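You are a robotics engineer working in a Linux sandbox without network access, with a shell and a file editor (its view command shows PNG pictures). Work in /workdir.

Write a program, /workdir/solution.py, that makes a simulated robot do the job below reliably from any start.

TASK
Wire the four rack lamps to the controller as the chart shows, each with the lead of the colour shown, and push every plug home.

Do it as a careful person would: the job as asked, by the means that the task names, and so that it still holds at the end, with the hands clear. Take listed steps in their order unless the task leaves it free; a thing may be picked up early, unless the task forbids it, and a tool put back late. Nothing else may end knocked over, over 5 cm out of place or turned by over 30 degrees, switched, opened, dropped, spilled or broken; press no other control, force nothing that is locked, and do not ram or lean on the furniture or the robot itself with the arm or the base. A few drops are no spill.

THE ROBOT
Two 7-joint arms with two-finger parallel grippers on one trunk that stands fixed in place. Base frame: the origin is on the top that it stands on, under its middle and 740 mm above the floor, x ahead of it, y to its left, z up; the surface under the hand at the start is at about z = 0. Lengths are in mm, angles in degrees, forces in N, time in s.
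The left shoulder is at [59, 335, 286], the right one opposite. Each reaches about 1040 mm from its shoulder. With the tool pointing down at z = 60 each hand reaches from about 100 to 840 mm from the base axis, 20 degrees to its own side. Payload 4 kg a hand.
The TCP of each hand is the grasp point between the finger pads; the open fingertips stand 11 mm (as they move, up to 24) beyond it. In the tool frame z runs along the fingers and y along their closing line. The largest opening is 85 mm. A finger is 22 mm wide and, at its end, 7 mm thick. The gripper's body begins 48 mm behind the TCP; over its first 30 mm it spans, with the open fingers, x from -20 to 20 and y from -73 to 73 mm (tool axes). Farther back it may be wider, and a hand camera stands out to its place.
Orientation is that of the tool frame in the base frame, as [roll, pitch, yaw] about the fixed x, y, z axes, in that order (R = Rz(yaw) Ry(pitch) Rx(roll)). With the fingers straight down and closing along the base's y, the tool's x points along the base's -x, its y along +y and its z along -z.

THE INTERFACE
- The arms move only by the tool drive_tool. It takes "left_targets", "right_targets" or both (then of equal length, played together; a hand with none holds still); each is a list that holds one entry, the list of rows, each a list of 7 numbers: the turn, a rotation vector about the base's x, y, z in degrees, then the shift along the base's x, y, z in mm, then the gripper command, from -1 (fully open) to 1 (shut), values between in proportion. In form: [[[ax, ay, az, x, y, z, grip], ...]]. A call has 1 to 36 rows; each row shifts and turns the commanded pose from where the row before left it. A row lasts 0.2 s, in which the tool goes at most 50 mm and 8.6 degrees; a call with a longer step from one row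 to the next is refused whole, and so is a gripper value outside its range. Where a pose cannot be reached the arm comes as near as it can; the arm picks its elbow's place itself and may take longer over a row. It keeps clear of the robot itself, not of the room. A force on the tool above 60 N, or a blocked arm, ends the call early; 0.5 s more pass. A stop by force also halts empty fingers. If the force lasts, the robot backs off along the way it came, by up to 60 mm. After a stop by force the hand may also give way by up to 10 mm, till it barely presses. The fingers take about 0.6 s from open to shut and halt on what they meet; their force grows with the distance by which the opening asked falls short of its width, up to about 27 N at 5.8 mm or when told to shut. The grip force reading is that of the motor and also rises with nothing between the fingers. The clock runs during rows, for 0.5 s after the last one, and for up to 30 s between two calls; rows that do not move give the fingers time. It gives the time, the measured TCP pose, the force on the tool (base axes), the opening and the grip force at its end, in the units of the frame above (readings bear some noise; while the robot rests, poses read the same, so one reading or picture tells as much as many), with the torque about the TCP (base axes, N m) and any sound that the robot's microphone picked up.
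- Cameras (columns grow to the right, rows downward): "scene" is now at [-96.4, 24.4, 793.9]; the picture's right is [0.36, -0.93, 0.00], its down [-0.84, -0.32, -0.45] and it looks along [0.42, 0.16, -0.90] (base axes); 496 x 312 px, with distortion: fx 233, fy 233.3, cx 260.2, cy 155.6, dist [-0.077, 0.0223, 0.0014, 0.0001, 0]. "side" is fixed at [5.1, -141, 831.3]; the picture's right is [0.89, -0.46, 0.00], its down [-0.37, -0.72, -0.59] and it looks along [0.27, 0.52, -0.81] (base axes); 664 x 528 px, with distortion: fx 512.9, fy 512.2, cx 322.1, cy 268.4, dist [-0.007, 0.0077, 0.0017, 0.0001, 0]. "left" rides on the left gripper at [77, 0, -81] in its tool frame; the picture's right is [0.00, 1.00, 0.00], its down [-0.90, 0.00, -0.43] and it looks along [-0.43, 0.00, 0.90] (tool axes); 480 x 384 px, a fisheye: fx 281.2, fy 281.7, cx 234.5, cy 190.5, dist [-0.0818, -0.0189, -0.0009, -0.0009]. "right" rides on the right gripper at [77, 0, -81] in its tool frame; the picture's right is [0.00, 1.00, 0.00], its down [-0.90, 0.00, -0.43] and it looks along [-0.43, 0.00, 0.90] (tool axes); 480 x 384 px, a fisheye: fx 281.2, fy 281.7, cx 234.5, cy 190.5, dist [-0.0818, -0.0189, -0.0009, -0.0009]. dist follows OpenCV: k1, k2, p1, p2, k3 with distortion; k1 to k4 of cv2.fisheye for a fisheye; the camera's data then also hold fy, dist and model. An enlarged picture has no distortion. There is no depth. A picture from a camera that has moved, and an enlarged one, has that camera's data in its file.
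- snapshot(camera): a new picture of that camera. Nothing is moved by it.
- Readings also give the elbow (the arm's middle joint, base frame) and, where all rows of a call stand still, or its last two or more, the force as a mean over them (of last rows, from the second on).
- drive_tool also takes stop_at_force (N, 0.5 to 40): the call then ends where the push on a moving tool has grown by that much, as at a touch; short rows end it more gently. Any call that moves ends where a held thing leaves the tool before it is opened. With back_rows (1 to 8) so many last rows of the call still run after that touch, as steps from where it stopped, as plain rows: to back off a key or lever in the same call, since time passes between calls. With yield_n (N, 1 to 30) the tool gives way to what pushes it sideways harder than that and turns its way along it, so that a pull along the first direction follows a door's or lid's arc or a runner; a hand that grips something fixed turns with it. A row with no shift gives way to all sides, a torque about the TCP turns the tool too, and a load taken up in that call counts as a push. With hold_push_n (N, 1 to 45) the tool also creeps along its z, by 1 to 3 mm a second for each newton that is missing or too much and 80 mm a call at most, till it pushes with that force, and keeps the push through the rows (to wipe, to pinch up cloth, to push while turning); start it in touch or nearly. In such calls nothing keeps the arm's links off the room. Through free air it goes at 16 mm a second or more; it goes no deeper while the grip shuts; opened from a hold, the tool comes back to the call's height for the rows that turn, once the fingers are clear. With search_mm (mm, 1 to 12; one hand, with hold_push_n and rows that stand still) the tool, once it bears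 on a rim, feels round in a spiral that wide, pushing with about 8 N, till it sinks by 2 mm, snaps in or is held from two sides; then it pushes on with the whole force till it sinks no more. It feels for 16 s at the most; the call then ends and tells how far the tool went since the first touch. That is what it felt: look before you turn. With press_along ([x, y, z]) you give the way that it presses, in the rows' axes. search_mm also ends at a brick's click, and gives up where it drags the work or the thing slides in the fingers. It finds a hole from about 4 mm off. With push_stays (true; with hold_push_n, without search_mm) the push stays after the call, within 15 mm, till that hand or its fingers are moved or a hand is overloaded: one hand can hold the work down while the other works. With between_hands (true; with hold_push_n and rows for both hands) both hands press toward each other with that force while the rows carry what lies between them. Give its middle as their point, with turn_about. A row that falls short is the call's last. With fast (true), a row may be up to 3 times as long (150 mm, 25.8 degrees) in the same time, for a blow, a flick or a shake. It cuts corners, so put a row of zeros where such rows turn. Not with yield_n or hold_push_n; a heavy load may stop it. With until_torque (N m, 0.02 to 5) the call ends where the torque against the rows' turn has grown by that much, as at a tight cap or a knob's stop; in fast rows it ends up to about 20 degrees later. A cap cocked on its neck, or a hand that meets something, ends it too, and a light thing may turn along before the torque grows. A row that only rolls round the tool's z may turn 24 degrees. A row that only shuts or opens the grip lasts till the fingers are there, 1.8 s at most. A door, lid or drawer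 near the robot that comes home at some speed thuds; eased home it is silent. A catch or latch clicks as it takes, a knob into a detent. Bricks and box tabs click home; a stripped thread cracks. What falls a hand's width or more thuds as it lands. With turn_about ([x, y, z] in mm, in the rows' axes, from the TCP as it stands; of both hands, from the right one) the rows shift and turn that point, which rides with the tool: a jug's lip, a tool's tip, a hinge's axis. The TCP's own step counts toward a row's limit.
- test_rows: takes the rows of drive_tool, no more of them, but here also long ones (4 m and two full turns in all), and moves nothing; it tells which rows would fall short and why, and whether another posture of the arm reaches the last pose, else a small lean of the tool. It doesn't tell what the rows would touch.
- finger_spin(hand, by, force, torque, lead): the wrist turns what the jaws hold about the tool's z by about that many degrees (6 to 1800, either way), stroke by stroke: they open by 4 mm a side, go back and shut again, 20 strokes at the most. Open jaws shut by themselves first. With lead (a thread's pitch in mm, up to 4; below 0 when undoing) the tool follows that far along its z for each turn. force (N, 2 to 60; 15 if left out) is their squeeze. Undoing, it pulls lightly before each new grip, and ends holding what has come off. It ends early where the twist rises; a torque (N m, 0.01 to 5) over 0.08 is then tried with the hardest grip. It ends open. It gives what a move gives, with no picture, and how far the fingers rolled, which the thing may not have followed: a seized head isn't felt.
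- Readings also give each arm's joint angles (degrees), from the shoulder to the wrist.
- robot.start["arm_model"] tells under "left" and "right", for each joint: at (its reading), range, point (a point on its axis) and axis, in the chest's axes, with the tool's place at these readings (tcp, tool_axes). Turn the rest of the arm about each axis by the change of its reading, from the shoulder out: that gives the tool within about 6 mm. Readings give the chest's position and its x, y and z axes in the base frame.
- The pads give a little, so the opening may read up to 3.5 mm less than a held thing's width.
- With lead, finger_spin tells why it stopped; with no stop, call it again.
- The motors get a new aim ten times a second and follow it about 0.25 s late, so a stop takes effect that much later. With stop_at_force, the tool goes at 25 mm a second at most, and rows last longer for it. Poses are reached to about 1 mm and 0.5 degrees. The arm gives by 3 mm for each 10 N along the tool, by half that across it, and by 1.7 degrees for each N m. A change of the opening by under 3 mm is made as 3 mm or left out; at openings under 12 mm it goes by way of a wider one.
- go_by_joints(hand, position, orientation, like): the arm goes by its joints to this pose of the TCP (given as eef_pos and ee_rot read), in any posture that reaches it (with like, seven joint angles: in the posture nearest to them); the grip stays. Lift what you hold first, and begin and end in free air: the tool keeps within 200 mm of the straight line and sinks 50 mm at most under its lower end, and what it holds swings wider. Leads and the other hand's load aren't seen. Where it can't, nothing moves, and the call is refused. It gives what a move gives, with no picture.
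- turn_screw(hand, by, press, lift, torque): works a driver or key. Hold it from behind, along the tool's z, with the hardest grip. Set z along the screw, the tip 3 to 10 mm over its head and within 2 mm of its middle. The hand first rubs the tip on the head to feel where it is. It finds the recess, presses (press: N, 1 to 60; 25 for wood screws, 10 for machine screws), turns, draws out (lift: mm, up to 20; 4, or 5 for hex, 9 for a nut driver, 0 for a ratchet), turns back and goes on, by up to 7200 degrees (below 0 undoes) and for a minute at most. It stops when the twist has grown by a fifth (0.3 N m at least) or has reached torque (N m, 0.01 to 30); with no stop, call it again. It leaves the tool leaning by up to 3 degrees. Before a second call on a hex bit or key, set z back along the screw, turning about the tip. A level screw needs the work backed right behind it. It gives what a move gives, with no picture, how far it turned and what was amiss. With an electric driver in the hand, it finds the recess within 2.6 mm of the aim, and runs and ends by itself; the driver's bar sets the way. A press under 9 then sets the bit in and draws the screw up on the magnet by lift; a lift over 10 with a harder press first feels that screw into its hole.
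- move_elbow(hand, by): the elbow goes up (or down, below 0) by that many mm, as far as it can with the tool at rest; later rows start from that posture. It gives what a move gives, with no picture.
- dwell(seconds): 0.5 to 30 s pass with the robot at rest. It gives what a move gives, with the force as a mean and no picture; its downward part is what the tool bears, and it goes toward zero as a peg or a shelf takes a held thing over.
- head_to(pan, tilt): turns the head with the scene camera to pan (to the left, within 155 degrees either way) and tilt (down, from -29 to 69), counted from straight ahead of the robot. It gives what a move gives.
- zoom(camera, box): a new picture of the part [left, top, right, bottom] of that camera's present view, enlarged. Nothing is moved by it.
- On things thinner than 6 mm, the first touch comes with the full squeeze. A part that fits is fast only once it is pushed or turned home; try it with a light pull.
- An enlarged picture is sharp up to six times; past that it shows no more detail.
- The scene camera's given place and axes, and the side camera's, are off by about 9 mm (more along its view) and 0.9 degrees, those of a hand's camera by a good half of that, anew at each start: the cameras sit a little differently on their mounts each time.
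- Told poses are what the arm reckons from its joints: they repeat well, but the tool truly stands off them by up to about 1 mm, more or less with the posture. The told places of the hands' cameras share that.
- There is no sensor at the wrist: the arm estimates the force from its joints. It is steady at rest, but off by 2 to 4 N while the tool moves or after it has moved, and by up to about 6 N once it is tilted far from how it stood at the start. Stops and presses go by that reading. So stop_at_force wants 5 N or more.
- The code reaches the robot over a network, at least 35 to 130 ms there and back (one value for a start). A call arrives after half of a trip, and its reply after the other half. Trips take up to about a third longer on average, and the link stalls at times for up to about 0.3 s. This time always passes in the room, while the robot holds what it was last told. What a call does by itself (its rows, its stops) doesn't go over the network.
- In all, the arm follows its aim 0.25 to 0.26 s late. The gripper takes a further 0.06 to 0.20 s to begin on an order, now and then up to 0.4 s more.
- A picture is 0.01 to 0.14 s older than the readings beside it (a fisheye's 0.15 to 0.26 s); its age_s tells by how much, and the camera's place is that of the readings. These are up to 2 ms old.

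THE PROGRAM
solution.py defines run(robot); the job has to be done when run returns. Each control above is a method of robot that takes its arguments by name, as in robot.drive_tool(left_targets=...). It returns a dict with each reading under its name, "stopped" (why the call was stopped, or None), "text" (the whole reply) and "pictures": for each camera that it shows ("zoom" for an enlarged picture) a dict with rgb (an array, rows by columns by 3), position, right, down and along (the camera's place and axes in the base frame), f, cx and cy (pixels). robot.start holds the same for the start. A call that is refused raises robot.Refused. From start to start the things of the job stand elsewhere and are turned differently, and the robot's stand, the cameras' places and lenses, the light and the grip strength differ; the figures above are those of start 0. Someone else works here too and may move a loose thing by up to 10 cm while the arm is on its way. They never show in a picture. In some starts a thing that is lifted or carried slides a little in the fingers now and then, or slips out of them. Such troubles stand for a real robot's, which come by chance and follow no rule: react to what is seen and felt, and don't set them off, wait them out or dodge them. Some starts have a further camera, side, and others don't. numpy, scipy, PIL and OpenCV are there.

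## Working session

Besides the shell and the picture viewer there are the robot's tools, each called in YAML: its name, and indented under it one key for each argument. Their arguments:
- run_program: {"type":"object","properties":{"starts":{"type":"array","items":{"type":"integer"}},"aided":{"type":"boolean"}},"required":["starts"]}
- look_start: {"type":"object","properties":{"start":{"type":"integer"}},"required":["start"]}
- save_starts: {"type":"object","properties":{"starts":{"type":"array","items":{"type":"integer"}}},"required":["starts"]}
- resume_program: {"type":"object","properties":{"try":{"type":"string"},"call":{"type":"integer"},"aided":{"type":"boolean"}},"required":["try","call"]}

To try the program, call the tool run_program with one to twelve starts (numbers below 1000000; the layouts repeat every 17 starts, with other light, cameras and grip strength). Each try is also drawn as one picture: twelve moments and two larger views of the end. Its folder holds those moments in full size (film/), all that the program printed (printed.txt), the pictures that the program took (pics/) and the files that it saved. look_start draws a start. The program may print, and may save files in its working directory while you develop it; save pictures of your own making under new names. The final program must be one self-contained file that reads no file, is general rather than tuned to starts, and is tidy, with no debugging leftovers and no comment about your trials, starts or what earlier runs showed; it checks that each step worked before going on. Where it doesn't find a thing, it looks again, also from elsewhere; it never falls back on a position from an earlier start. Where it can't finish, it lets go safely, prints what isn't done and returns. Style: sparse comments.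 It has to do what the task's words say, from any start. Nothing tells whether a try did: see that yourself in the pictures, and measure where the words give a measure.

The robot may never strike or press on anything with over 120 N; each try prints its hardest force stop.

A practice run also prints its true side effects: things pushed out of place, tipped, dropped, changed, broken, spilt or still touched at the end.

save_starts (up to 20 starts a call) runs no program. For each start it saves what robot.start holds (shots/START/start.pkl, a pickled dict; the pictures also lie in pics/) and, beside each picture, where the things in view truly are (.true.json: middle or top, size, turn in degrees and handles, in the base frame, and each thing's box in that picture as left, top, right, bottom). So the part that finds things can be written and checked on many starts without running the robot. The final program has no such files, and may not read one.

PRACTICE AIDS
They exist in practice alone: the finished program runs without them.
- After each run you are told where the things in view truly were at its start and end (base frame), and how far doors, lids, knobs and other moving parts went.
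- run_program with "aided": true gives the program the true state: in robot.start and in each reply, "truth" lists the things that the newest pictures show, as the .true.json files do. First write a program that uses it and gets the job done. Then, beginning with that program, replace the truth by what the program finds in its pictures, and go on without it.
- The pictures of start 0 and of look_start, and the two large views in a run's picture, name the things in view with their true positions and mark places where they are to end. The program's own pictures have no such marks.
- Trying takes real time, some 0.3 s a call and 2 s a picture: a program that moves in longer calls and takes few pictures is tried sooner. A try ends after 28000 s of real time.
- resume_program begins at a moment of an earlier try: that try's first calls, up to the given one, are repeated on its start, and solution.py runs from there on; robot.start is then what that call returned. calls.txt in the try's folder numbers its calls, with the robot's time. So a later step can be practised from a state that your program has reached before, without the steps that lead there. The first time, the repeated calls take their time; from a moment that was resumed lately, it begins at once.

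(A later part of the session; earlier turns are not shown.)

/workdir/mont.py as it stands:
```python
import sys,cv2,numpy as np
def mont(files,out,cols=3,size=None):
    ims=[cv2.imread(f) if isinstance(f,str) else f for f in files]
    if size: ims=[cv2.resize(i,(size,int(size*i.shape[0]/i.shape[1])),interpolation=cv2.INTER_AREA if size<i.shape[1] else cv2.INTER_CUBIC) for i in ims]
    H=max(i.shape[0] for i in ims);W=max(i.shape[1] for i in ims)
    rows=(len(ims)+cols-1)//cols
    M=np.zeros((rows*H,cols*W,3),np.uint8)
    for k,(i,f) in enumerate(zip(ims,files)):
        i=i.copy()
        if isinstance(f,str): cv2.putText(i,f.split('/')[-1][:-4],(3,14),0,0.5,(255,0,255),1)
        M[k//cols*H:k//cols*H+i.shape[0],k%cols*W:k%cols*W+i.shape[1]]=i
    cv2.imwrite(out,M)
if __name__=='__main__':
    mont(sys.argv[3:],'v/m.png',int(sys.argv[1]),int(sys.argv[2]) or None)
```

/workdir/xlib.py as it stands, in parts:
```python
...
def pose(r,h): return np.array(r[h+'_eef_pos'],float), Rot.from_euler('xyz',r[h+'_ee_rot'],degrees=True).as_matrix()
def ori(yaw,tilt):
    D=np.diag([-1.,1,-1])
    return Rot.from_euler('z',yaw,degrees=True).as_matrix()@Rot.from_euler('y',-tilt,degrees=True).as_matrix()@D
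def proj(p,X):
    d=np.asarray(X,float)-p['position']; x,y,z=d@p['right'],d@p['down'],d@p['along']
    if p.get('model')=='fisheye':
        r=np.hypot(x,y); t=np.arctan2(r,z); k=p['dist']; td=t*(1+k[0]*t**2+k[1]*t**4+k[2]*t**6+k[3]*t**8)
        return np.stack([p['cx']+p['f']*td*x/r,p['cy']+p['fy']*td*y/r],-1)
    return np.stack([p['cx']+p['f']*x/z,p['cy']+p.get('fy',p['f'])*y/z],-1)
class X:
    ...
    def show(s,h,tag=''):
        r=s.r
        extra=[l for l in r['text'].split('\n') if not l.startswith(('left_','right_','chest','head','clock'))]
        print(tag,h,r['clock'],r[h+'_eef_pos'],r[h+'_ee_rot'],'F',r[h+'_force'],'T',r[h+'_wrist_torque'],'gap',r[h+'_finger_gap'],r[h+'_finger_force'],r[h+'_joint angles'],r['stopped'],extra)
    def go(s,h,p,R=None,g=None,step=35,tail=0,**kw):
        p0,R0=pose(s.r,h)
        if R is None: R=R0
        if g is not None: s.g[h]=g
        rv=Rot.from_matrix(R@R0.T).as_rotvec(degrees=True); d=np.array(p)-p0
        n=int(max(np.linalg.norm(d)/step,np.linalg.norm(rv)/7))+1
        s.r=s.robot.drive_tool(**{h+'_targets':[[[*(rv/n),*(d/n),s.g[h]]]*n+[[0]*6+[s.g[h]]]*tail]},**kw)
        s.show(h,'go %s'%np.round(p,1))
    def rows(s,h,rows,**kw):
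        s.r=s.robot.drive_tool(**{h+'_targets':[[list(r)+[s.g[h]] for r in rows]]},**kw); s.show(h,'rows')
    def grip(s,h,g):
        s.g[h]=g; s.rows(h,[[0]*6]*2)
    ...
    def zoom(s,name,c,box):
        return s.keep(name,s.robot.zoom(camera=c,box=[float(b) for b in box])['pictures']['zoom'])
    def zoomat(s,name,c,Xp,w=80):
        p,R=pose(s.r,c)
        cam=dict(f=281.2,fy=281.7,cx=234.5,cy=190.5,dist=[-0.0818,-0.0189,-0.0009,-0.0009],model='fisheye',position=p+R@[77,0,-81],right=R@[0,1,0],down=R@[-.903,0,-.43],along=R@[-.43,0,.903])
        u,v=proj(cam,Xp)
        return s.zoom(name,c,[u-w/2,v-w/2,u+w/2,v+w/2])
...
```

View /workdir/v/m.png

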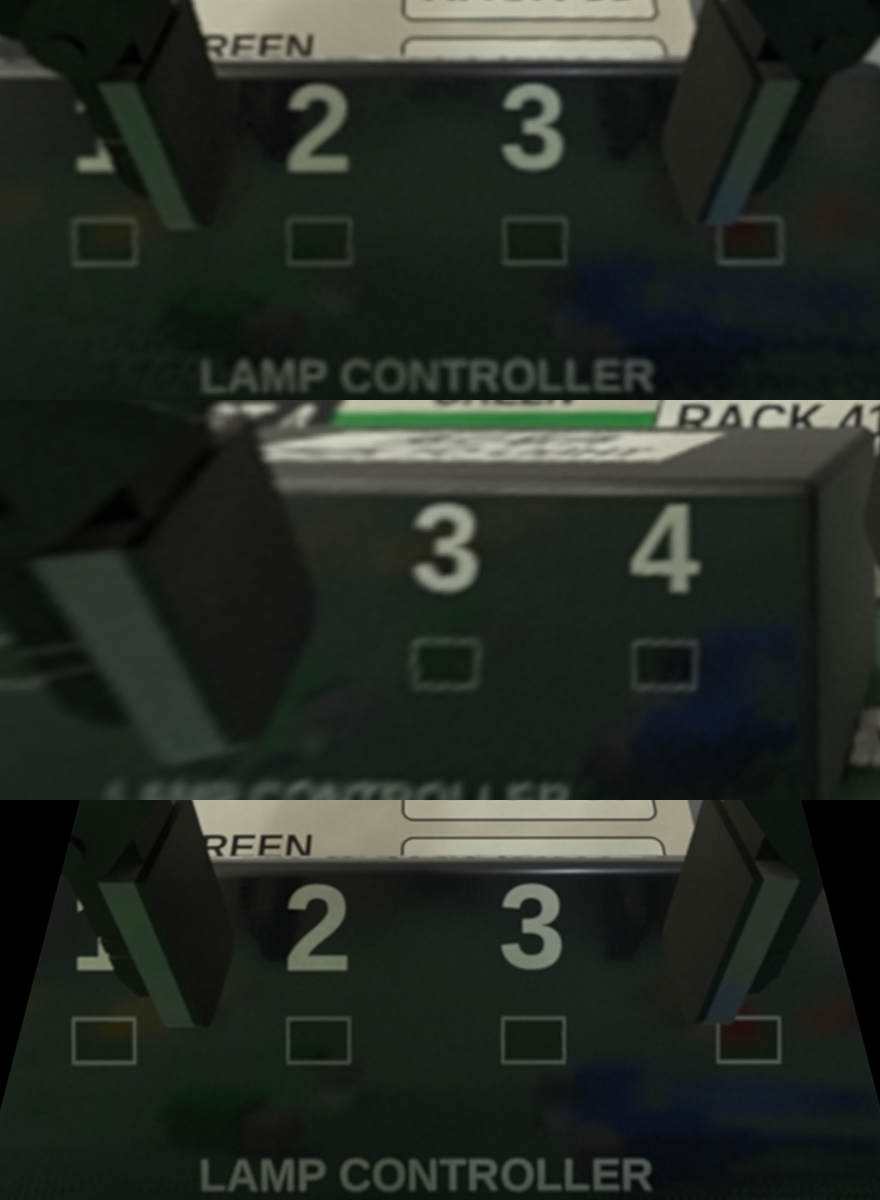

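```bash
cd /workdir; cat > x3.py <<'E'
def run(robot):
    x=X(robot)
    x.go('left',[420,330,320],ori(0,0))
    S=np.array([423,-20,41.])
    k=0
    for yaw,tilt,back,up,side in [(0,30,50,40,0),(0,30,50,40,20),(0,0,40,50,0),(0,10,35,25,0),(35,10,50,40,0),(35,30,60,40,0),(-30,10,50,40,0),(-30,30,60,40,0),(0,10,80,90,0)]:
        u=np.array([np.cos(np.radians(yaw)),np.sin(np.radians(yaw)),0])
        x.go('right',S-u*back+[0,side,up],ori(yaw,tilt),tail=1)
        x.zoomat('s%d'%k,'right',S,80); x.zoomat('w%d'%k,'right',S,200); k+=1
    S=np.array([425,-185,41.])
    for yaw,tilt,back,up,side in [(0,20,50,60,0),(0,0,40,60,0),(25,10,50,60,0),(-25,10,50,60,0)]:
        u=np.array([np.cos(np.radians(yaw)),np.sin(np.radians(yaw)),0])
        x.go('right',S-u*back+[0,side,up],ori(yaw,tilt),tail=1)
        x.zoomat('l%d'%k,'right',S,100); k+=1
    P=np.array([257,-129,7.])
    x.go('right',[350,-129,100],ori(0,0))
    P=np.array([348,-56,7.])
    for yaw,tilt,back,up in [(0,0,0,70),(0,-20,-30,60),(0,25,-10,50),(45,10,0,50),(86,0,0,50),(86,-25,-40,50),(-45,10,0,50),(-80,10,0,50)]:
        u=np.array([np.cos(np.radians(yaw)),np.sin(np.radians(yaw)),0])
        x.go('right',P-u*back+[0,0,up],ori(yaw,tilt),tail=1)
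        x.zoomat('p%d'%k,'right',P,130); k+=1
E
cat xlib.py x3.py > solution.py
```

```text
(no output)
```

run_program:
  starts: [7]
  aided: true

```text
start 7: the program ran to its end; ended at 49 s after 53 calls; force stops 0; side effects: none; picture: runs/004_start7/film.png
truly, at the start (base frame, mm): red lead middle [215.0, -288.0, 3.0]; red plug middle [215.0, -123.0, 7.0], turned -8.0 degrees; red plug middle [257.0, -129.0, 7.0], turned -8.0 degrees; yellow lead middle [228.0, 294.0, 4.0]; yellow plug middle [205.0, 128.0, 7.0], turned -179.0 degrees; yellow plug middle [250.0, 134.0, 7.0], turned 176.0 degrees; blue lead middle [358.0, -219.0, 3.0]; blue plug middle [348.0, -56.0, 7.0], turned -4.0 degrees; blue plug middle [390.0, -59.0, 7.0], turned -4.0 degrees; green lead middle [298.0, 217.0, 3.0]; green plug middle [330.0, 57.0, 7.0], turned -166.0 degrees; green plug middle [371.0, 69.0, 7.0], turned -159.0 degrees; thumb nut middle [453.0, -424.0, 8.0], turned 0.0 degrees; wiring chart middle [634.0, 91.0, 133.0], turned -88.0 degrees; thumb nut middle [443.0, -481.0, 8.0], turned 0.0 degrees; steel roller middle [311.0, -465.0, 26.0], turned -90.0 degrees
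truly, at the end (base frame, mm): red lead middle [215.0, -288.0, 3.0]; red plug middle [215.0, -123.0, 7.0], turned -8.0 degrees; red plug middle [257.0, -129.0, 7.0], turned -8.0 degrees; yellow lead middle [228.0, 294.0, 4.0]; yellow plug middle [205.0, 128.0, 7.0], turned -179.0 degrees; yellow plug middle [250.0, 134.0, 7.0], turned 176.0 degrees; blue lead middle [358.0, -219.0, 3.0]; blue plug middle [348.0, -56.0, 7.0], turned -4.0 degrees; blue plug middle [390.0, -59.0, 7.0], turned -4.0 degrees; green lead middle [298.0, 217.0, 3.0]; green plug middle [330.0, 57.0, 7.0], turned -166.0 degrees; green plug middle [371.0, 69.0, 7.0], turned -159.0 degrees; wiring chart middle [634.0, 91.0, 133.0], turned -88.0 degrees; thumb nut middle [453.0, -424.0, 8.0], turned 0.0 degrees; steel roller middle [311.0, -465.0, 26.0], turned -90.0 degrees; thumb nut middle [443.0, -481.0, 8.0], turned 0.0 degrees
ol's z of: [360.0, -60.0]"]
go [ 379.7 -163.9  101. ] right 29.0 [380.2, -164.1, 100.0] [-179.9, 10.1, 154.8] F [1.6, -0.4, -1.4] T [-0.02, 0.22, 0.2] gap 85.1 0.1 [3.2, 30.3, -42.6, 124.0, 49.7, 39.9, 72.8] None ["right joints allow a turn about the tool's z of: [360.0, -120.0]"]
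go [ 350 -129  100] right 30.5 [350.5, -129.2, 100.7] [179.6, 0.0, 180.0] F [1.8, -0.1, -1.3] T [0.1, 0.28, 0.03] gap 85.1 0.0 [-4.7, 37.4, -56.0, 119.7, 43.9, 46.1, 101.4] None ["right joints allow a turn about the tool's z of: [360.0, -100.0]"]
go [348. -56.  77.] right 31.9 [347.6, -55.0, 76.5] [-179.8, 0.0, 179.9] F [1.2, 0.2, 1.4] T [-0.05, 0.14, 0.07] gap 85.1 0.1 [10.1, 43.2, -50.8, 112.5, 46.2, 47.5, 92.6] None ["right joints allow a turn about the tool's z of: [360.0, -100.0]"]
go [378. -56.  67.] right 33.4 [378.4, -56.9, 67.0] [179.8, -20.0, -179.9] F [0.7, -0.8, -1.4] T [0.1, 0.21, -0.02] gap 85.1 0.1 [2.1, 58.7, -56.2, 92.3, 33.7, 66.9, 114.5] None ["right joints allow a turn about the tool's z of: [360.0, -90.0]"]
go [358. -56.  57.] right 36.0 [358.5, -55.8, 57.2] [-179.8, 25.1, -180.0] F [0.9, 1.4, -0.2] T [-0.18, 0.19, 0.09] gap 85.1 0.0 [48.6, 34.2, -13.3, 129.4, 84.2, 29.0, 41.4] None ["right joints allow a turn about the tool's z of: [360.0, -130.0]"]
go [348. -56.  57.] right 38.4 [348.2, -55.2, 57.4] [179.8, 9.8, -135.0] F [0.8, -0.3, -1.5] T [0.09, 0.03, 0.11] gap 85.1 0.1 [8.3, 42.3, -50.2, 123.5, 67.2, 34.3, 118.1] None ["right joints allow a turn about the tool's z of: [360.0, -60.0]"]
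go [348. -56.  57.] right 40.7 [347.7, -56.1, 56.7] [-179.8, 0.0, -93.9] F [0.8, 0.3, -0.7] T [-0.04, 0.14, 0.18] gap 85.1 0.1 [5.0, 52.5, -61.8, 113.7, 60.0, 54.1, 167.0] None ["right joints allow a turn about the tool's z of: [360.0, -20.0]"]
go [350.8 -16.1  57. ] right 42.4 [350.2, -16.4, 58.1] [-179.6, -24.7, -94.5] F [-1.1, -2.5, 2.1] T [0.15, -0.28, -0.1] gap 85.1 0.5 [28.6, 61.4, -52.8, 86.1, 50.2, 84.6, 171.7] None ["right joints allow a turn about the tool's z of: [360.0, -10.0]"]
go [348. -56.  57.] right 47.1 [348.4, -56.6, 55.0] [179.8, 9.9, 135.3] F [1.8, 1.6, -0.4] T [-0.02, 0.34, 0.14] gap 85.1 0.0 [36.2, 37.0, -21.0, 114.4, 38.0, 38.1, 50.2] None ["right joints allow a turn about the tool's z of: [320.0, -150.0]"]
go [348. -56.  57.] right 49.2 [348.5, -55.6, 56.6] [180.0, 10.0, 100.1] F [2.0, -0.9, -0.4] T [0.34, 0.4, -0.05] gap 85.1 0.0 [38.8, 38.4, -15.5, 108.3, 25.0, 43.9, 29.0] None ["right joints allow a turn about the tool's z of: [290.0, -180.0]"]
```

```bash
cd /workdir; P=runs/004_start7; python3 mont.py 5 384 $P/s0.png $P/s2.png $P/s3.png $P/s5.png $P/w2.png $P/l9.png $P/l10.png $P/p13.png $P/p14.png $P/p15.png $P/p16.png $P/p17.png $P/p18.png $P/p19.png $P/p20.png
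```

```text
(no output)
```

View /workdir/v/m.png

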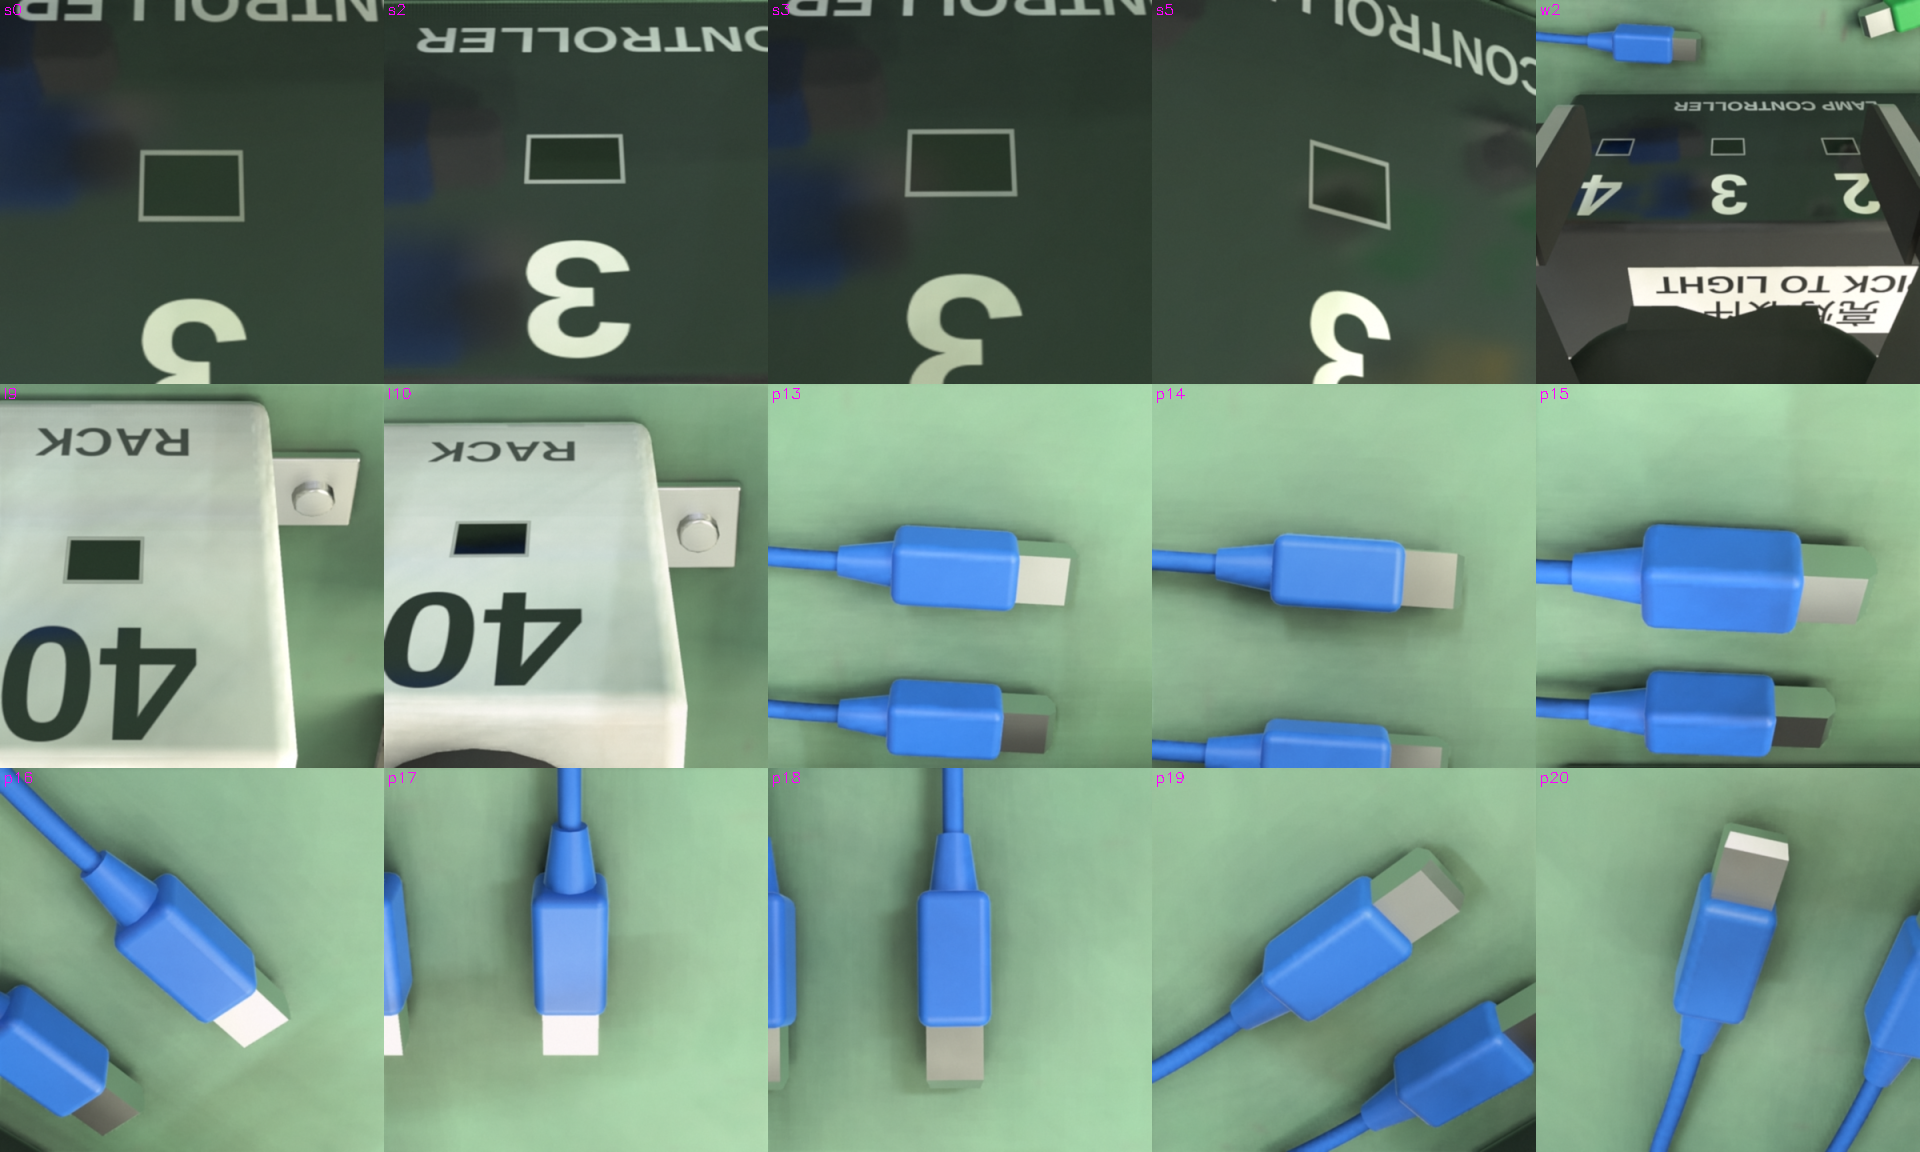

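```bash
cd /workdir; cat > m2.py <<'E'
import pickle,numpy as np,cv2
from scipy.ndimage import map_coordinates, gaussian_filter
from scipy.optimize import least_squares
from scipy.spatial.transform import Rotation as Rot
from xlib import proj,pose
np.set_printoptions(precision=2,suppress=True,linewidth=200)
o=pickle.load(open('runs/004_start7/out.pkl','rb'))
def quad(p,lamp,gam=1):
    g=(p['rgb'].astype(float).mean(2)/255)**gam
    c=g[140:340,120:360]; t=(np.percentile(c,2)+np.percentile(c,99))/2 if lamp else np.median(c)+0.4*(np.percentile(c[:130],99)-np.median(c))
    n,lab,st,ce=cv2.connectedComponentsWithStats((g<t).astype(np.uint8),connectivity=4)
    k=min([i for i in range(1,n) if 1500<st[i,4]<20000],key=lambda i:np.hypot(*(ce[i]-240)))
    cn=max(cv2.findContours((lab==k).astype(np.uint8),0,1)[0],key=len)
    Q=cv2.approxPolyDP(cv2.convexHull(cn),6,True)[:,0].astype(float)
    m=Q.mean(0); Q=Q[np.argsort(np.arctan2(*(Q-m).T[::-1]))]
    res=[]
    for mode in (0,1):
      L=[]
      for i in range(4):
        a,b=Q[i],Q[(i+1)%4]; d=(b-a)/np.linalg.norm(b-a); n=np.array([d[1],-d[0]])
        s=np.linspace(.15,.85,40); ts=np.arange(-4,14,.1)
        P=a+(b-a)*s[:,None]; XY=P[:,None]+ts[None,:,None]*n
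        v=map_coordinates(gaussian_filter(g,.7),[XY[...,1],XY[...,0]],order=3); dv=np.gradient(v,axis=1)*(1 if mode==0 or lamp else -1)
        j=dv.argmax(1); E=P+ts[j][:,None]*n
        vx,vy,x0,y0=cv2.fitLine(E.astype(np.float32),cv2.DIST_HUBER,0,.01,.01)[:,0]; L.append(np.cross([x0,y0,1],[x0+vx,y0+vy,1]))
      C=np.array([np.cross(L[i-1],L[i]) for i in range(4)]); res.append(C[:,:2]/C[:,2:])
    return res
def corr(p,he):
    t,R=pose(p['state'],'right'); D=R@Rot.from_rotvec(he[3:],degrees=True).as_matrix()@R.T
    q=dict(p); q['position']=p['position']+R@he[:3]
    for k in ('right','down','along'): q[k]=D@p[k]
    return q
if __name__=='__main__':
  for gam in (1,2.2):
    obs=[(k,quad(o[k],k[0]=='l',gam)) for k in o if k[0] in 'sl']
    def res(x):
        he=x[:6]; r=[]
        for k,Q in obs:
            S=x[6:10] if k[0]=='s' else x[10:14]
            for m in ((0,1) if k[0]=='s' else (0,)):
                w,h=x[14+2*m:16+2*m] if k[0]=='s' else x[18:20]
                a=np.radians(S[3]); v=np.array([-np.sin(a),np.cos(a),0])
                C=S[:3]+np.array([[-1,-1],[1,-1],[1,1],[-1,1]])@np.array([v*w/2,[0,0,h/2]])
                d=proj(corr(o[k],he),C)-Q[m]
                r+=[d.mean(0)/3,((d-d.mean(0))/.2).ravel()]
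        return np.concatenate(r+[x[:3]/5,x[3:6]/.5])
    x=least_squares(res,np.r_[np.zeros(6),423,-20,41,0,430,-185,41,0,13,9,14,10,13,9]).x
    print(x); r=res(x); print(r[:180].reshape(9,20)); print(r[180:220].reshape(4,10))
  np.save('he7.npy',x)
  for k in o:
    t,R=pose(o[k]['state'],'right'); print(k,R.T@(o[k]['position']-t),R.T@o[k]['along']*100,R.T@o[k]['right']*100) if k[0]=='s' else 0
E
python3 m2.py
```

```text
[ -56.17  -39.57   -3.93   -6.97   15.47  -18.5   426.02  -22.76   43.56   16.38  363.34 -189.96  102.03   27.5    10.86    9.31   11.97   11.01    4.1    10.  ]
[[ -8.33   0.12  24.08 -10.   -13.33  15.09 -18.42  10.29   7.68 -15.38  -8.33   0.15  26.67 -12.27 -13.45  16.23 -20.06  12.16   6.83 -16.12]
 [-12.1  -13.37  25.67  -9.67   3.66  16.58 -20.78   9.37  -8.55 -16.27 -12.09 -13.33  30.9  -10.86   5.03  17.79 -23.97  10.73 -11.96 -17.66]
 [-17.37  15.68 -24.51  28.26 -34.43  -1.76  27.9  -31.51  31.05   5.01 -17.38  15.67 -28.91  33.96 -40.89  -0.49  33.25 -37.53  36.56   4.06]
 [  2.6   -3.7  -25.8   18.14 -34.14  -0.91  31.77 -20.64  28.17   3.4    2.6   -3.64 -30.62  19.26 -39.67   0.31  38.49 -24.01  31.79   4.44]
 [-25.48   6.71 -11.14 -18.16 -16.99  22.25  14.1   22.04  14.03 -26.13 -25.47   6.74 -11.84 -18.7  -19.57  25.61  16.04  22.82  15.38 -29.73]
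 [-23.93   3.8   23.86 -43.95  -3.13  36.42 -19.46  48.45  -1.27 -40.91 -23.93   3.81  26.13 -48.99  -3.99  39.36 -21.35  54.11  -0.79 -44.49]
 [ -9.47  19.13 -20.04  27.47 -19.09 -28.71  24.37 -33.36  14.77  34.59  -9.46  19.17 -22.65  29.59 -22.65 -31.03  28.17 -37.41  17.13  38.85]
 [ -9.    12.85  13.08  11.41  -2.37 -17.47 -10.11 -14.04  -0.6   20.1   -9.03  12.9   17.24  11.58  -2.14 -17.72 -13.03 -16.42  -2.06  22.56]
 [-53.63  42.04   7.29   5.66  -9.4   -5.39  -3.82  -6.69   5.93   6.42 -53.63  42.07   7.06   7.09 -10.8   -5.52  -4.6   -8.49   8.34   6.91]]
[[ 121.29  -39.85  -16.12  -53.92 -165.76  -95.41   23.32   52.06  158.56   97.28]
 [ 106.73 -160.78  171.36  -74.58  126.22   76.82   -8.93   -7.63 -288.65    5.39]
 [ 185.29  -57.84  100.19 -138.49   71.89   65.97   35.74   88.53 -207.82  -16.02]
 [ -10.55  -80.85   55.86  -12.34  -76.49  -47.34  -50.38    4.88   71.01   54.8 ]]
[ -70.38  -52.57   36.59   -6.6    21.69  -24.52  429.91  -33.47    7.23   22.82  372.41 -218.19   73.08   62.94   10.02    9.89   10.88   11.43    1.9    11.74]
[[  9.79 -23.3   26.81  -3.84 -19.46  23.55 -17.91   5.06  10.56 -24.77   9.78 -23.26  29.98  -4.09 -21.04  26.62 -19.8    4.77  10.86 -27.29]
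 [  4.44 -46.07  36.1    2.69   3.2   28.9  -27.93  -1.8  -11.38 -29.79   4.43 -46.03  41.5    3.35   4.08  33.71 -31.67  -2.9  -13.9  -34.16]
 [-32.36  53.63 -23.39  26.54 -42.51 -17.98  28.57 -29.88  37.33  21.33 -32.36  53.64 -26.63  28.03 -48.83 -18.75  33.08 -33.65  42.38  24.36]
 [  3.03   7.53 -28.03  19.29 -47.68  -6.14  37.89 -21.91  37.81   8.76   3.04   7.59 -32.69  20.31 -55.19  -5.63  44.18 -24.55  43.69   9.87]
 [-22.33   0.16 -16.79 -20.19 -24.39  36.35  22.07  26.63  19.1  -42.79 -22.31   0.2  -17.84 -20.05 -27.9   39.93  25.95  28.36  19.79 -48.24]
 [ -0.45 -33.16  21.37 -58.31  -6.63  64.91 -13.9   66.59  -0.84 -73.19  -0.45 -33.12  23.19 -62.78  -7.03  70.81 -14.99  72.12  -1.16 -80.15]
 [-12.05  53.62 -14.73  19.83 -31.82 -48.29  21.84 -28.16  24.71  56.62 -12.08  53.68 -17.35  19.68 -34.98 -53.2   23.95 -30.09  28.38  63.6 ]
 [  7.42  10.48  21.27  18.75 -11.82 -24.03 -15.19 -23.79   5.74  29.07   7.38  10.53  24.62  20.13 -11.54 -25.1  -17.72 -27.05   4.64  32.02]
 [-70.32  68.07  16.19   4.54 -10.94 -12.14 -11.82  -5.4    6.57  13.   -70.3   68.08  18.39   3.78 -10.2  -14.52 -13.7   -5.08   5.51  15.82]]
[[  21.17  -57.89   55.76 -114.47  -92.19 -162.13   84.52  236.92  -48.09   39.68]
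 [  51.19 -153.78  208.75  -30.79   82.73   88.29  -83.31  -56.13 -208.17   -1.36]
 [ 176.68 -103.92   43.83 -114.68  -52.93   -5.42  247.56  192.97 -238.47  -72.86]
 [ -81.02  -31.35   17.63  100.59 -117.66   40.68 -151.53  -67.95  251.56  -73.33]]
s0 [ 76.8   -0.48 -81.21] [-42.96   0.03  90.3 ] [ -0.06 100.    -0.06]
s1 [ 77.2   -0.42 -81.36] [-42.97   0.02  90.29] [ -0.1  100.    -0.07]
s2 [ 76.74  -0.29 -81.17] [-42.94   0.02  90.32] [ -0.04 100.    -0.04]
s3 [ 76.82  -0.36 -81.2 ] [-43.1   -0.03  90.23] [ -0.19 100.    -0.05]
s4 [ 77.49  -0.16 -81.21] [-43.01  -0.01  90.27] [ -0.2  100.    -0.08]
s5 [ 77.47  -0.28 -81.36] [-43.09  -0.    90.25] [-0.16 99.99 -0.06]
s6 [ 76.98  -0.15 -81.19] [-42.93  -0.06  90.32] [-0.16 99.99 -0.01]
s7 [ 77.03  -0.55 -81.04] [-42.96  -0.    90.31] [ -0.1  100.    -0.04]
s8 [ 77.15  -0.24 -81.14] [-42.98  -0.    90.29] [ -0.21 100.    -0.11]
```

```bash
cd /workdir; python3 - <<'E'
from m2 import *
for k in o:
    if k[0] in 'sl':
        S=[423,-20,41] if k[0]=='s' else [425,-185,41]
        print(k,quad(o[k],k[0]=='l')[0].ravel(),proj(o[k],S),o[k]['f'])
E
```

```text
s0 [180.36 193.46 297.51 193.72 298.95 269.71 178.81 269.5 ] [244.37 227.27] 1589.7
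s1 [195.84 189.85 310.68 189.51 307.31 264.19 189.04 264.31] [254.76 226.04] 1563.5
s2 [183.29 172.39 292.46 171.66 295.36 223.57 180.81 224.02] [242.52 221.4 ] 1485.2
s3 [179.91 167.35 301.38 166.82 304.6  238.39 177.11 238.93] [244.62 216.69] 1444.5
s4 [205.83 161.04 293.75 201.47 296.4  264.49 204.4  224.05] [242.21 224.34] 1464.6
s5 [201.54 181.25 291.39 208.1  292.81 279.3  200.73 254.26] [242.96 228.06] 1573.9
s6 [178.66 190.88 272.2  154.89 274.05 218.07 176.44 254.21] [242.93 222.23] 1464.6
s7 [180.52 202.87 276.08 178.65 277.37 251.76 178.78 274.84] [245.23 229.55] 1576.5
s8 [193.12 195.16 280.35 194.86 281.64 240.2  192.1  240.48] [242.29 228.06] 1568.7
l9 [ 88.23 194.82 175.01 195.02 173.2  244.31  83.33 244.1 ] [240.83 227.69] 1272.2
l10 [105.33 298.22 164.72 257.69 246.27 287.91 246.33 296.83] [244.01 220.63] 1205.9
l11 [130.69 290.31 180.93 259.65 254.73 318.25 254.83 328.41] [241.2  223.98] 1230.9
l12 [ 97.78 224.25 170.32 199.86 167.92 243.96  92.2  268.68] [243.36 223.13] 1230.9
```

```bash
cd /workdir; sed -i 's/np.hypot(\*(ce\[i\]-240))/np.hypot(*(ce[i]-([130,215] if lamp else [240,220])))/; s/430,-185,41,0,13/430,-205,41,0,13/' m2.py; python3 m2.py | head -30
```

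```text
[   1.9     0.85   -7.26   -0.16    0.37   -0.08  420.19  -19.2    43.86    0.02  419.58 -199.94   44.34    0.03   12.94    8.97   14.27   10.61   12.87    8.88]
[[-0.01 -1.56  0.84  0.79 -0.92  0.6   0.49 -0.75 -0.41 -0.64 -0.01 -1.58  0.15 -0.57  0.26  0.12  0.82  0.14 -1.24  0.32]
 [ 0.5  -0.23 -0.22  0.4  -0.84  0.69  0.18 -0.96  0.88 -0.13  0.52 -0.24  0.62 -0.04 -0.63  0.06 -0.11 -0.43  0.12  0.4 ]
 [-0.22  0.72  0.25 -1.33  0.15  0.03 -0.47  0.53  0.07  0.76 -0.23  0.69  0.37  0.44 -0.03  0.14 -0.73 -0.82  0.39  0.24]
 [-0.46 -1.79  0.03  0.54 -0.27  0.65  0.12 -0.6   0.12 -0.59 -0.47 -1.77 -0.35 -0.57  0.62  1.18  0.64 -1.01 -0.91  0.4 ]
 [-0.33  0.46 -1.09 -0.33  0.31 -0.96  0.46  0.58  0.32  0.71 -0.34  0.46 -0.05  0.35  0.97  0.17 -0.43 -0.96 -0.48  0.44]
 [ 0.84  0.04  0.61  0.38 -0.4  -0.    0.14  0.01 -0.36 -0.38  0.84  0.02 -0.71 -0.27 -1.41 -0.06  0.74  0.03  1.38  0.3 ]
 [ 0.02  0.81 -0.81 -0.38  0.1  -0.37  0.85  0.35 -0.14  0.4   0.04  0.8  -0.38 -0.52  0.48 -0.35  0.31  0.33 -0.42  0.54]
 [-0.3   0.56 -0.49  0.03  0.5  -0.51 -0.09  0.67  0.09 -0.18 -0.31  0.57  1.44 -0.42  0.98  0.82 -1.88 -0.09 -0.55 -0.32]
 [ 0.06  0.93  0.71 -1.06 -0.29 -0.43  0.55  0.99 -0.97  0.5   0.06  0.95 -0.35 -0.31 -0.41 -0.23 -0.07  0.16  0.83  0.37]]
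[[-0.5  -1.28  0.36  0.79  0.11  0.97 -0.64 -0.83  0.17 -0.93]
 [ 0.12  0.19  0.09 -0.55 -0.23 -0.71  0.41  0.65 -0.27  0.61]
 [ 0.53  0.17 -0.43 -0.03 -0.04 -0.51 -0.06  0.08  0.52  0.46]
 [-0.48  0.37 -0.67  0.03  0.96 -0.4  -0.3   0.29  0.01  0.08]]
[  -8.89    1.66   -2.62    0.3     3.31   -0.21  420.33  -18.37   40.83    0.53  383.98 -203.51   70.56    0.66   12.39    8.91   13.45   10.3     9.53    9.88]
[[ 3.02 -2.26  2.68 -0.56 -1.42  0.26 -0.25  1.07 -1.01 -0.77  3.   -2.26  2.96 -1.3  -1.06  0.66 -0.89  1.09 -1.   -0.45]
 [ 0.81 -1.5   5.15 -0.1  -0.05 -0.45 -4.15  0.3  -0.96  0.24  0.82 -1.5   6.04 -0.87  0.02  0.76 -5.21  0.45 -0.85 -0.35]
 [ 2.26  5.94  2.15  2.83 -0.4   2.65 -2.09 -2.58  0.34 -2.9   2.25  5.9   2.96  2.44 -0.3   3.26 -2.92 -3.54  0.26 -2.17]
 [ 1.95 -0.06  0.28  0.54  2.25  0.78  1.64  0.03 -4.17 -1.34  1.95 -0.04  0.07 -0.22  2.42  1.24  1.46 -0.02 -3.95 -1.01]
 [ 1.6   6.17 -0.01 -5.55  1.53  4.67 -0.14  6.48 -1.38 -5.61  1.6   6.17  1.38 -5.24  2.22  5.39 -0.08  6.63 -3.52 -6.79]
 [ 3.32  2.22  2.06 -7.61 -1.1   5.58 -0.28  8.7  -0.68 -6.68  3.3   2.21  1.2  -8.67 -0.98  6.67 -0.14  8.99 -0.08 -6.99]
 [ 2.09  4.32  1.83  4.35 -0.48 -4.54 -0.15 -5.05 -1.21  5.24  2.08  4.31  1.8   4.46  1.19 -5.33 -1.99 -5.3  -1.    6.17]
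 [ 2.26  1.09  3.66  3.79 -1.43 -6.49 -2.51 -4.29  0.29  6.99  2.24  1.09  4.77  4.34 -0.04 -6.39 -4.06 -5.56 -0.68  7.61]
 [ 2.86  9.6   4.13  1.68 -4.27  1.78 -3.05 -1.26  3.19 -2.2   2.88  9.59  4.77  1.13 -2.81  0.86 -4.19 -0.83  2.24 -1.16]]
[[ -25.45   -2.65   13.14  -55.31    2.72  -59.08  -27.69   56.59   11.83   57.8 ]
 [ -24.4   -34.3    23.05  -20.12   18.57  -19.43  -17.32   18.95  -24.29   20.6 ]
 [  26.6   -12.77   -3.98  -45.98   -7.78  -37.21    8.34   47.51    3.42   35.68]
 [ -71.4    10.76 -150.58  130.31    0.55   70.1    22.04  -89.2   127.99 -111.22]]
s0 [ 76.8   -0.48 -81.21] [-42.96   0.03  90.3 ] [ -0.06 100.    -0.06]
s1 [ 77.2   -0.42 -81.36] [-42.97   0.02  90.29] [ -0.1  100.    -0.07]
```

```bash
cd /workdir; cat > x4.py <<'E'
def run(robot):
    x=X(robot)
    x.go('left',[420,330,320],ori(0,0))
    h='right'
    for g in (0.2,0.62):
        x.go(h,[300,-20,32],ori(0,0),g=g,tail=2)
        x.go(h,[300,-20,15],ori(0,0),step=1,stop_at_force=5)
    x.go(h,[300,-20,80],ori(0,0),g=0.2)
    hd=86;T=8;L=20.5
    u=np.array([np.cos(np.radians(hd)),np.sin(np.radians(hd)),0])
    P=np.array([348,-56,7.])-2*u
    R=ori(hd,T)
    x.go(h,P-L*R[:,2]+[0,0,40],R,tail=2)
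    x.go(h,P-L*R[:,2],R,step=10,tail=2)
    x.grip(h,1)
    x.zoom('g0',h,[165,165,305,305])
    x.go(h,P-L*R[:,2]+[0,0,45],R)
    R=ori(0,T)
    S=np.array([420.2,-19.2,44])
    def tcp(d,dy=0,dz=0): return S+[d-28.5,dy,dz]-L*R[:,2]
    x.go(h,tcp(-30),R,tail=2)
    x.go(h,tcp(-12),R,tail=2)
    x.zoom('g1',h,[165,165,305,305])
    for dy,dz in [(0,4),(0,-4),(4,0),(0,2.5),(0,-2.5),(2.5,0),(-2.5,0),(0,1.3),(0,-1.3),(1.3,0),(0,0)]:
        print('--- offset',dy,dz,tcp(0,dy,dz))
        x.go(h,tcp(-4,dy,dz),R,tail=2)
        x.go(h,tcp(16,dy,dz),R,step=1.5,stop_at_force=7)
        x.zoom('i%.1f_%.1f'%(dy,dz),h,[165,165,305,305])
        x.go(h,tcp(-4,dy,dz),R,step=2,stop_at_force=12)
    x.go(h,tcp(-4),R,tail=2)
    for i in range(22): x.rows(h,[[0,0,0,1,0,0],[0]*6,[0]*6])
    x.zoom('g2',h,[165,165,305,305])
    for i in range(14): x.rows(h,[[0,0,0,-1,0,0],[0]*6,[0]*6])
    x.zoom('g3',h,[165,165,305,305])
E
sed -i "s/,r\[h+'_joint angles'\],r\['stopped'\],extra)/,[e[:90] for e in extra if 'allow a turn' not in e])/" xlib.py
cat xlib.py x4.py > solution.py
```

```text
(no output)
```

run_program:
  starts: [7]
  aided: true

```text
start 7: the program ran to its end; ended at 125 s after 97 calls; force stops 0; side effects: blue lead a is still touched; picture: runs/005_start7/film.png
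truly, at the start (base frame, mm): red lead middle [215.0, -288.0, 3.0]; red plug middle [215.0, -123.0, 7.0], turned -8.0 degrees; red plug middle [257.0, -129.0, 7.0], turned -8.0 degrees; yellow lead middle [228.0, 294.0, 4.0]; yellow plug middle [205.0, 128.0, 7.0], turned -179.0 degrees; yellow plug middle [250.0, 134.0, 7.0], turned 176.0 degrees; blue lead middle [358.0, -219.0, 3.0]; blue plug middle [348.0, -56.0, 7.0], turned -4.0 degrees; blue plug middle [390.0, -59.0, 7.0], turned -4.0 degrees; green lead middle [298.0, 217.0, 3.0]; green plug middle [330.0, 57.0, 7.0], turned -166.0 degrees; green plug middle [371.0, 69.0, 7.0], turned -159.0 degrees; thumb nut middle [453.0, -424.0, 8.0], turned 0.0 degrees; wiring chart middle [634.0, 91.0, 133.0], turned -88.0 degrees; thumb nut middle [443.0, -481.0, 8.0], turned 0.0 degrees; steel roller middle [311.0, -465.0, 26.0], turned -90.0 degrees
truly, at the end (base frame, mm): red lead middle [209.0, -286.0, 3.0]; red plug middle [215.0, -123.0, 7.0], turned -8.0 degrees; red plug middle [255.0, -128.0, 7.0], turned -19.0 degrees; yellow lead middle [228.0, 294.0, 4.0]; yellow plug middle [205.0, 128.0, 7.0], turned -179.0 degrees; yellow plug middle [250.0, 134.0, 7.0], turned 176.0 degrees; blue lead middle [315.0, -136.0, 10.0]; blue plug middle [397.0, -19.0, 45.0], turned -90.0 degrees; blue plug middle [411.0, -22.0, 7.0], turned -10.0 degrees; green lead middle [298.0, 217.0, 3.0]; green plug middle [330.0, 57.0, 7.0], turned -166.0 degrees; green plug middle [371.0, 69.0, 7.0], turned -159.0 degrees; wiring chart middle [634.0, 91.0, 133.0], turned -88.0 degrees; thumb nut middle [453.0, -424.0, 8.0], turned 0.0 degrees
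7, 0.11] gap 14.8 26.5 []
rows right 100.5 [397.0, -19.0, 65.3] [-179.6, 7.6, -180.0] F [-7.7, 0.2, 2.9] T [-0.17, 0.11, 0.05] gap 14.8 26.7 []
rows right 101.7 [397.1, -19.0, 65.3] [-179.6, 7.5, -180.0] F [-8.3, 0.2, 3.0] T [-0.19, 0.1, 0.05] gap 14.8 26.8 []
rows right 102.9 [397.4, -19.0, 65.3] [-179.6, 7.5, -180.0] F [-9.8, -0.6, 3.5] T [-0.09, 0.15, 0.05] gap 14.8 27.2 []
rows right 104.1 [397.9, -18.9, 65.4] [-179.6, 7.4, 180.0] F [-11.8, -0.8, 3.0] T [-0.08, 0.1, 0.14] gap 14.8 26.4 []
rows right 105.3 [398.4, -18.8, 65.4] [-179.6, 7.3, -179.9] F [-13.8, -0.4, 3.0] T [-0.1, 0.0, 0.14] gap 14.8 26.5 []
rows right 106.5 [398.5, -18.7, 65.3] [-179.6, 7.2, -179.9] F [-14.3, -0.5, 3.1] T [-0.11, 0.01, 0.15] gap 14.8 26.9 []
rows right 107.7 [398.8, -18.7, 65.4] [-179.5, 7.1, -179.9] F [-15.0, -0.5, 2.9] T [-0.13, 0.11, 0.13] gap 14.8 27.0 []
rows right 109.0 [398.8, -18.8, 65.3] [-179.7, 7.3, -179.8] F [-14.0, 0.4, 3.9] T [-0.06, 0.05, 0.18] gap 14.8 26.7 []
rows right 110.2 [398.8, -18.7, 65.3] [-179.6, 7.3, -179.9] F [-12.1, -0.2, 2.1] T [-0.07, 0.05, 0.18] gap 14.8 26.5 []
rows right 111.4 [398.8, -18.8, 65.2] [-179.7, 7.4, -179.9] F [-10.3, 1.4, 1.1] T [-0.06, 0.04, 0.22] gap 14.8 26.8 []
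rows right 112.6 [398.8, -18.7, 65.2] [-179.7, 7.5, -180.0] F [-8.6, 0.3, 1.0] T [-0.07, 0.05, 0.2] gap 14.8 26.7 []
rows right 113.8 [398.7, -18.8, 65.1] [-179.8, 7.6, -179.9] F [-6.5, 1.8, 0.2] T [0.0, 0.03, 0.25] gap 14.8 26.7 []
rows right 115.0 [398.7, -18.7, 65.1] [-179.7, 7.7, 180.0] F [-5.1, 0.7, 0.1] T [0.0, 0.02, 0.23] gap 14.8 26.7 []
rows right 116.2 [398.6, -18.8, 65.0] [-179.8, 7.8, -179.9] F [-3.1, 2.5, -0.8] T [0.0, -0.03, 0.36] gap 14.8 26.7 []
rows right 117.5 [398.6, -18.7, 65.0] [-179.7, 7.9, 179.9] F [-1.5, 1.3, -0.8] T [0.02, -0.12, 0.34] gap 14.8 26.6 []
rows right 118.6 [398.2, -18.9, 64.9] [-179.9, 8.0, 180.0] F [1.5, 2.3, -1.6] T [0.17, -0.04, 0.31] gap 14.8 26.6 []
rows right 119.8 [397.2, -19.1, 65.1] [-179.7, 8.1, 179.9] F [2.3, 0.5, -0.6] T [0.14, -0.1, 0.26] gap 14.8 26.8 []
rows right 121.0 [395.9, -19.1, 64.8] [-179.7, 8.1, 179.9] F [3.2, 1.4, -1.2] T [-0.04, -0.06, 0.25] gap 14.8 26.6 []
rows right 122.2 [395.9, -19.1, 64.8] [-179.7, 8.1, 179.9] F [3.2, 1.5, -1.1] T [-0.04, -0.05, 0.25] gap 14.8 26.9 []
rows right 123.4 [394.9, -19.1, 65.0] [-179.7, 8.1, 179.9] F [2.9, 0.2, -1.4] T [0.2, -0.09, 0.38] gap 14.8 26.3 []
rows right 124.6 [392.1, -18.8, 65.1] [-179.7, 7.9, 179.9] F [-1.0, 0.9, -0.4] T [0.03, 0.29, 0.22] gap 14.8 26.6 []
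```

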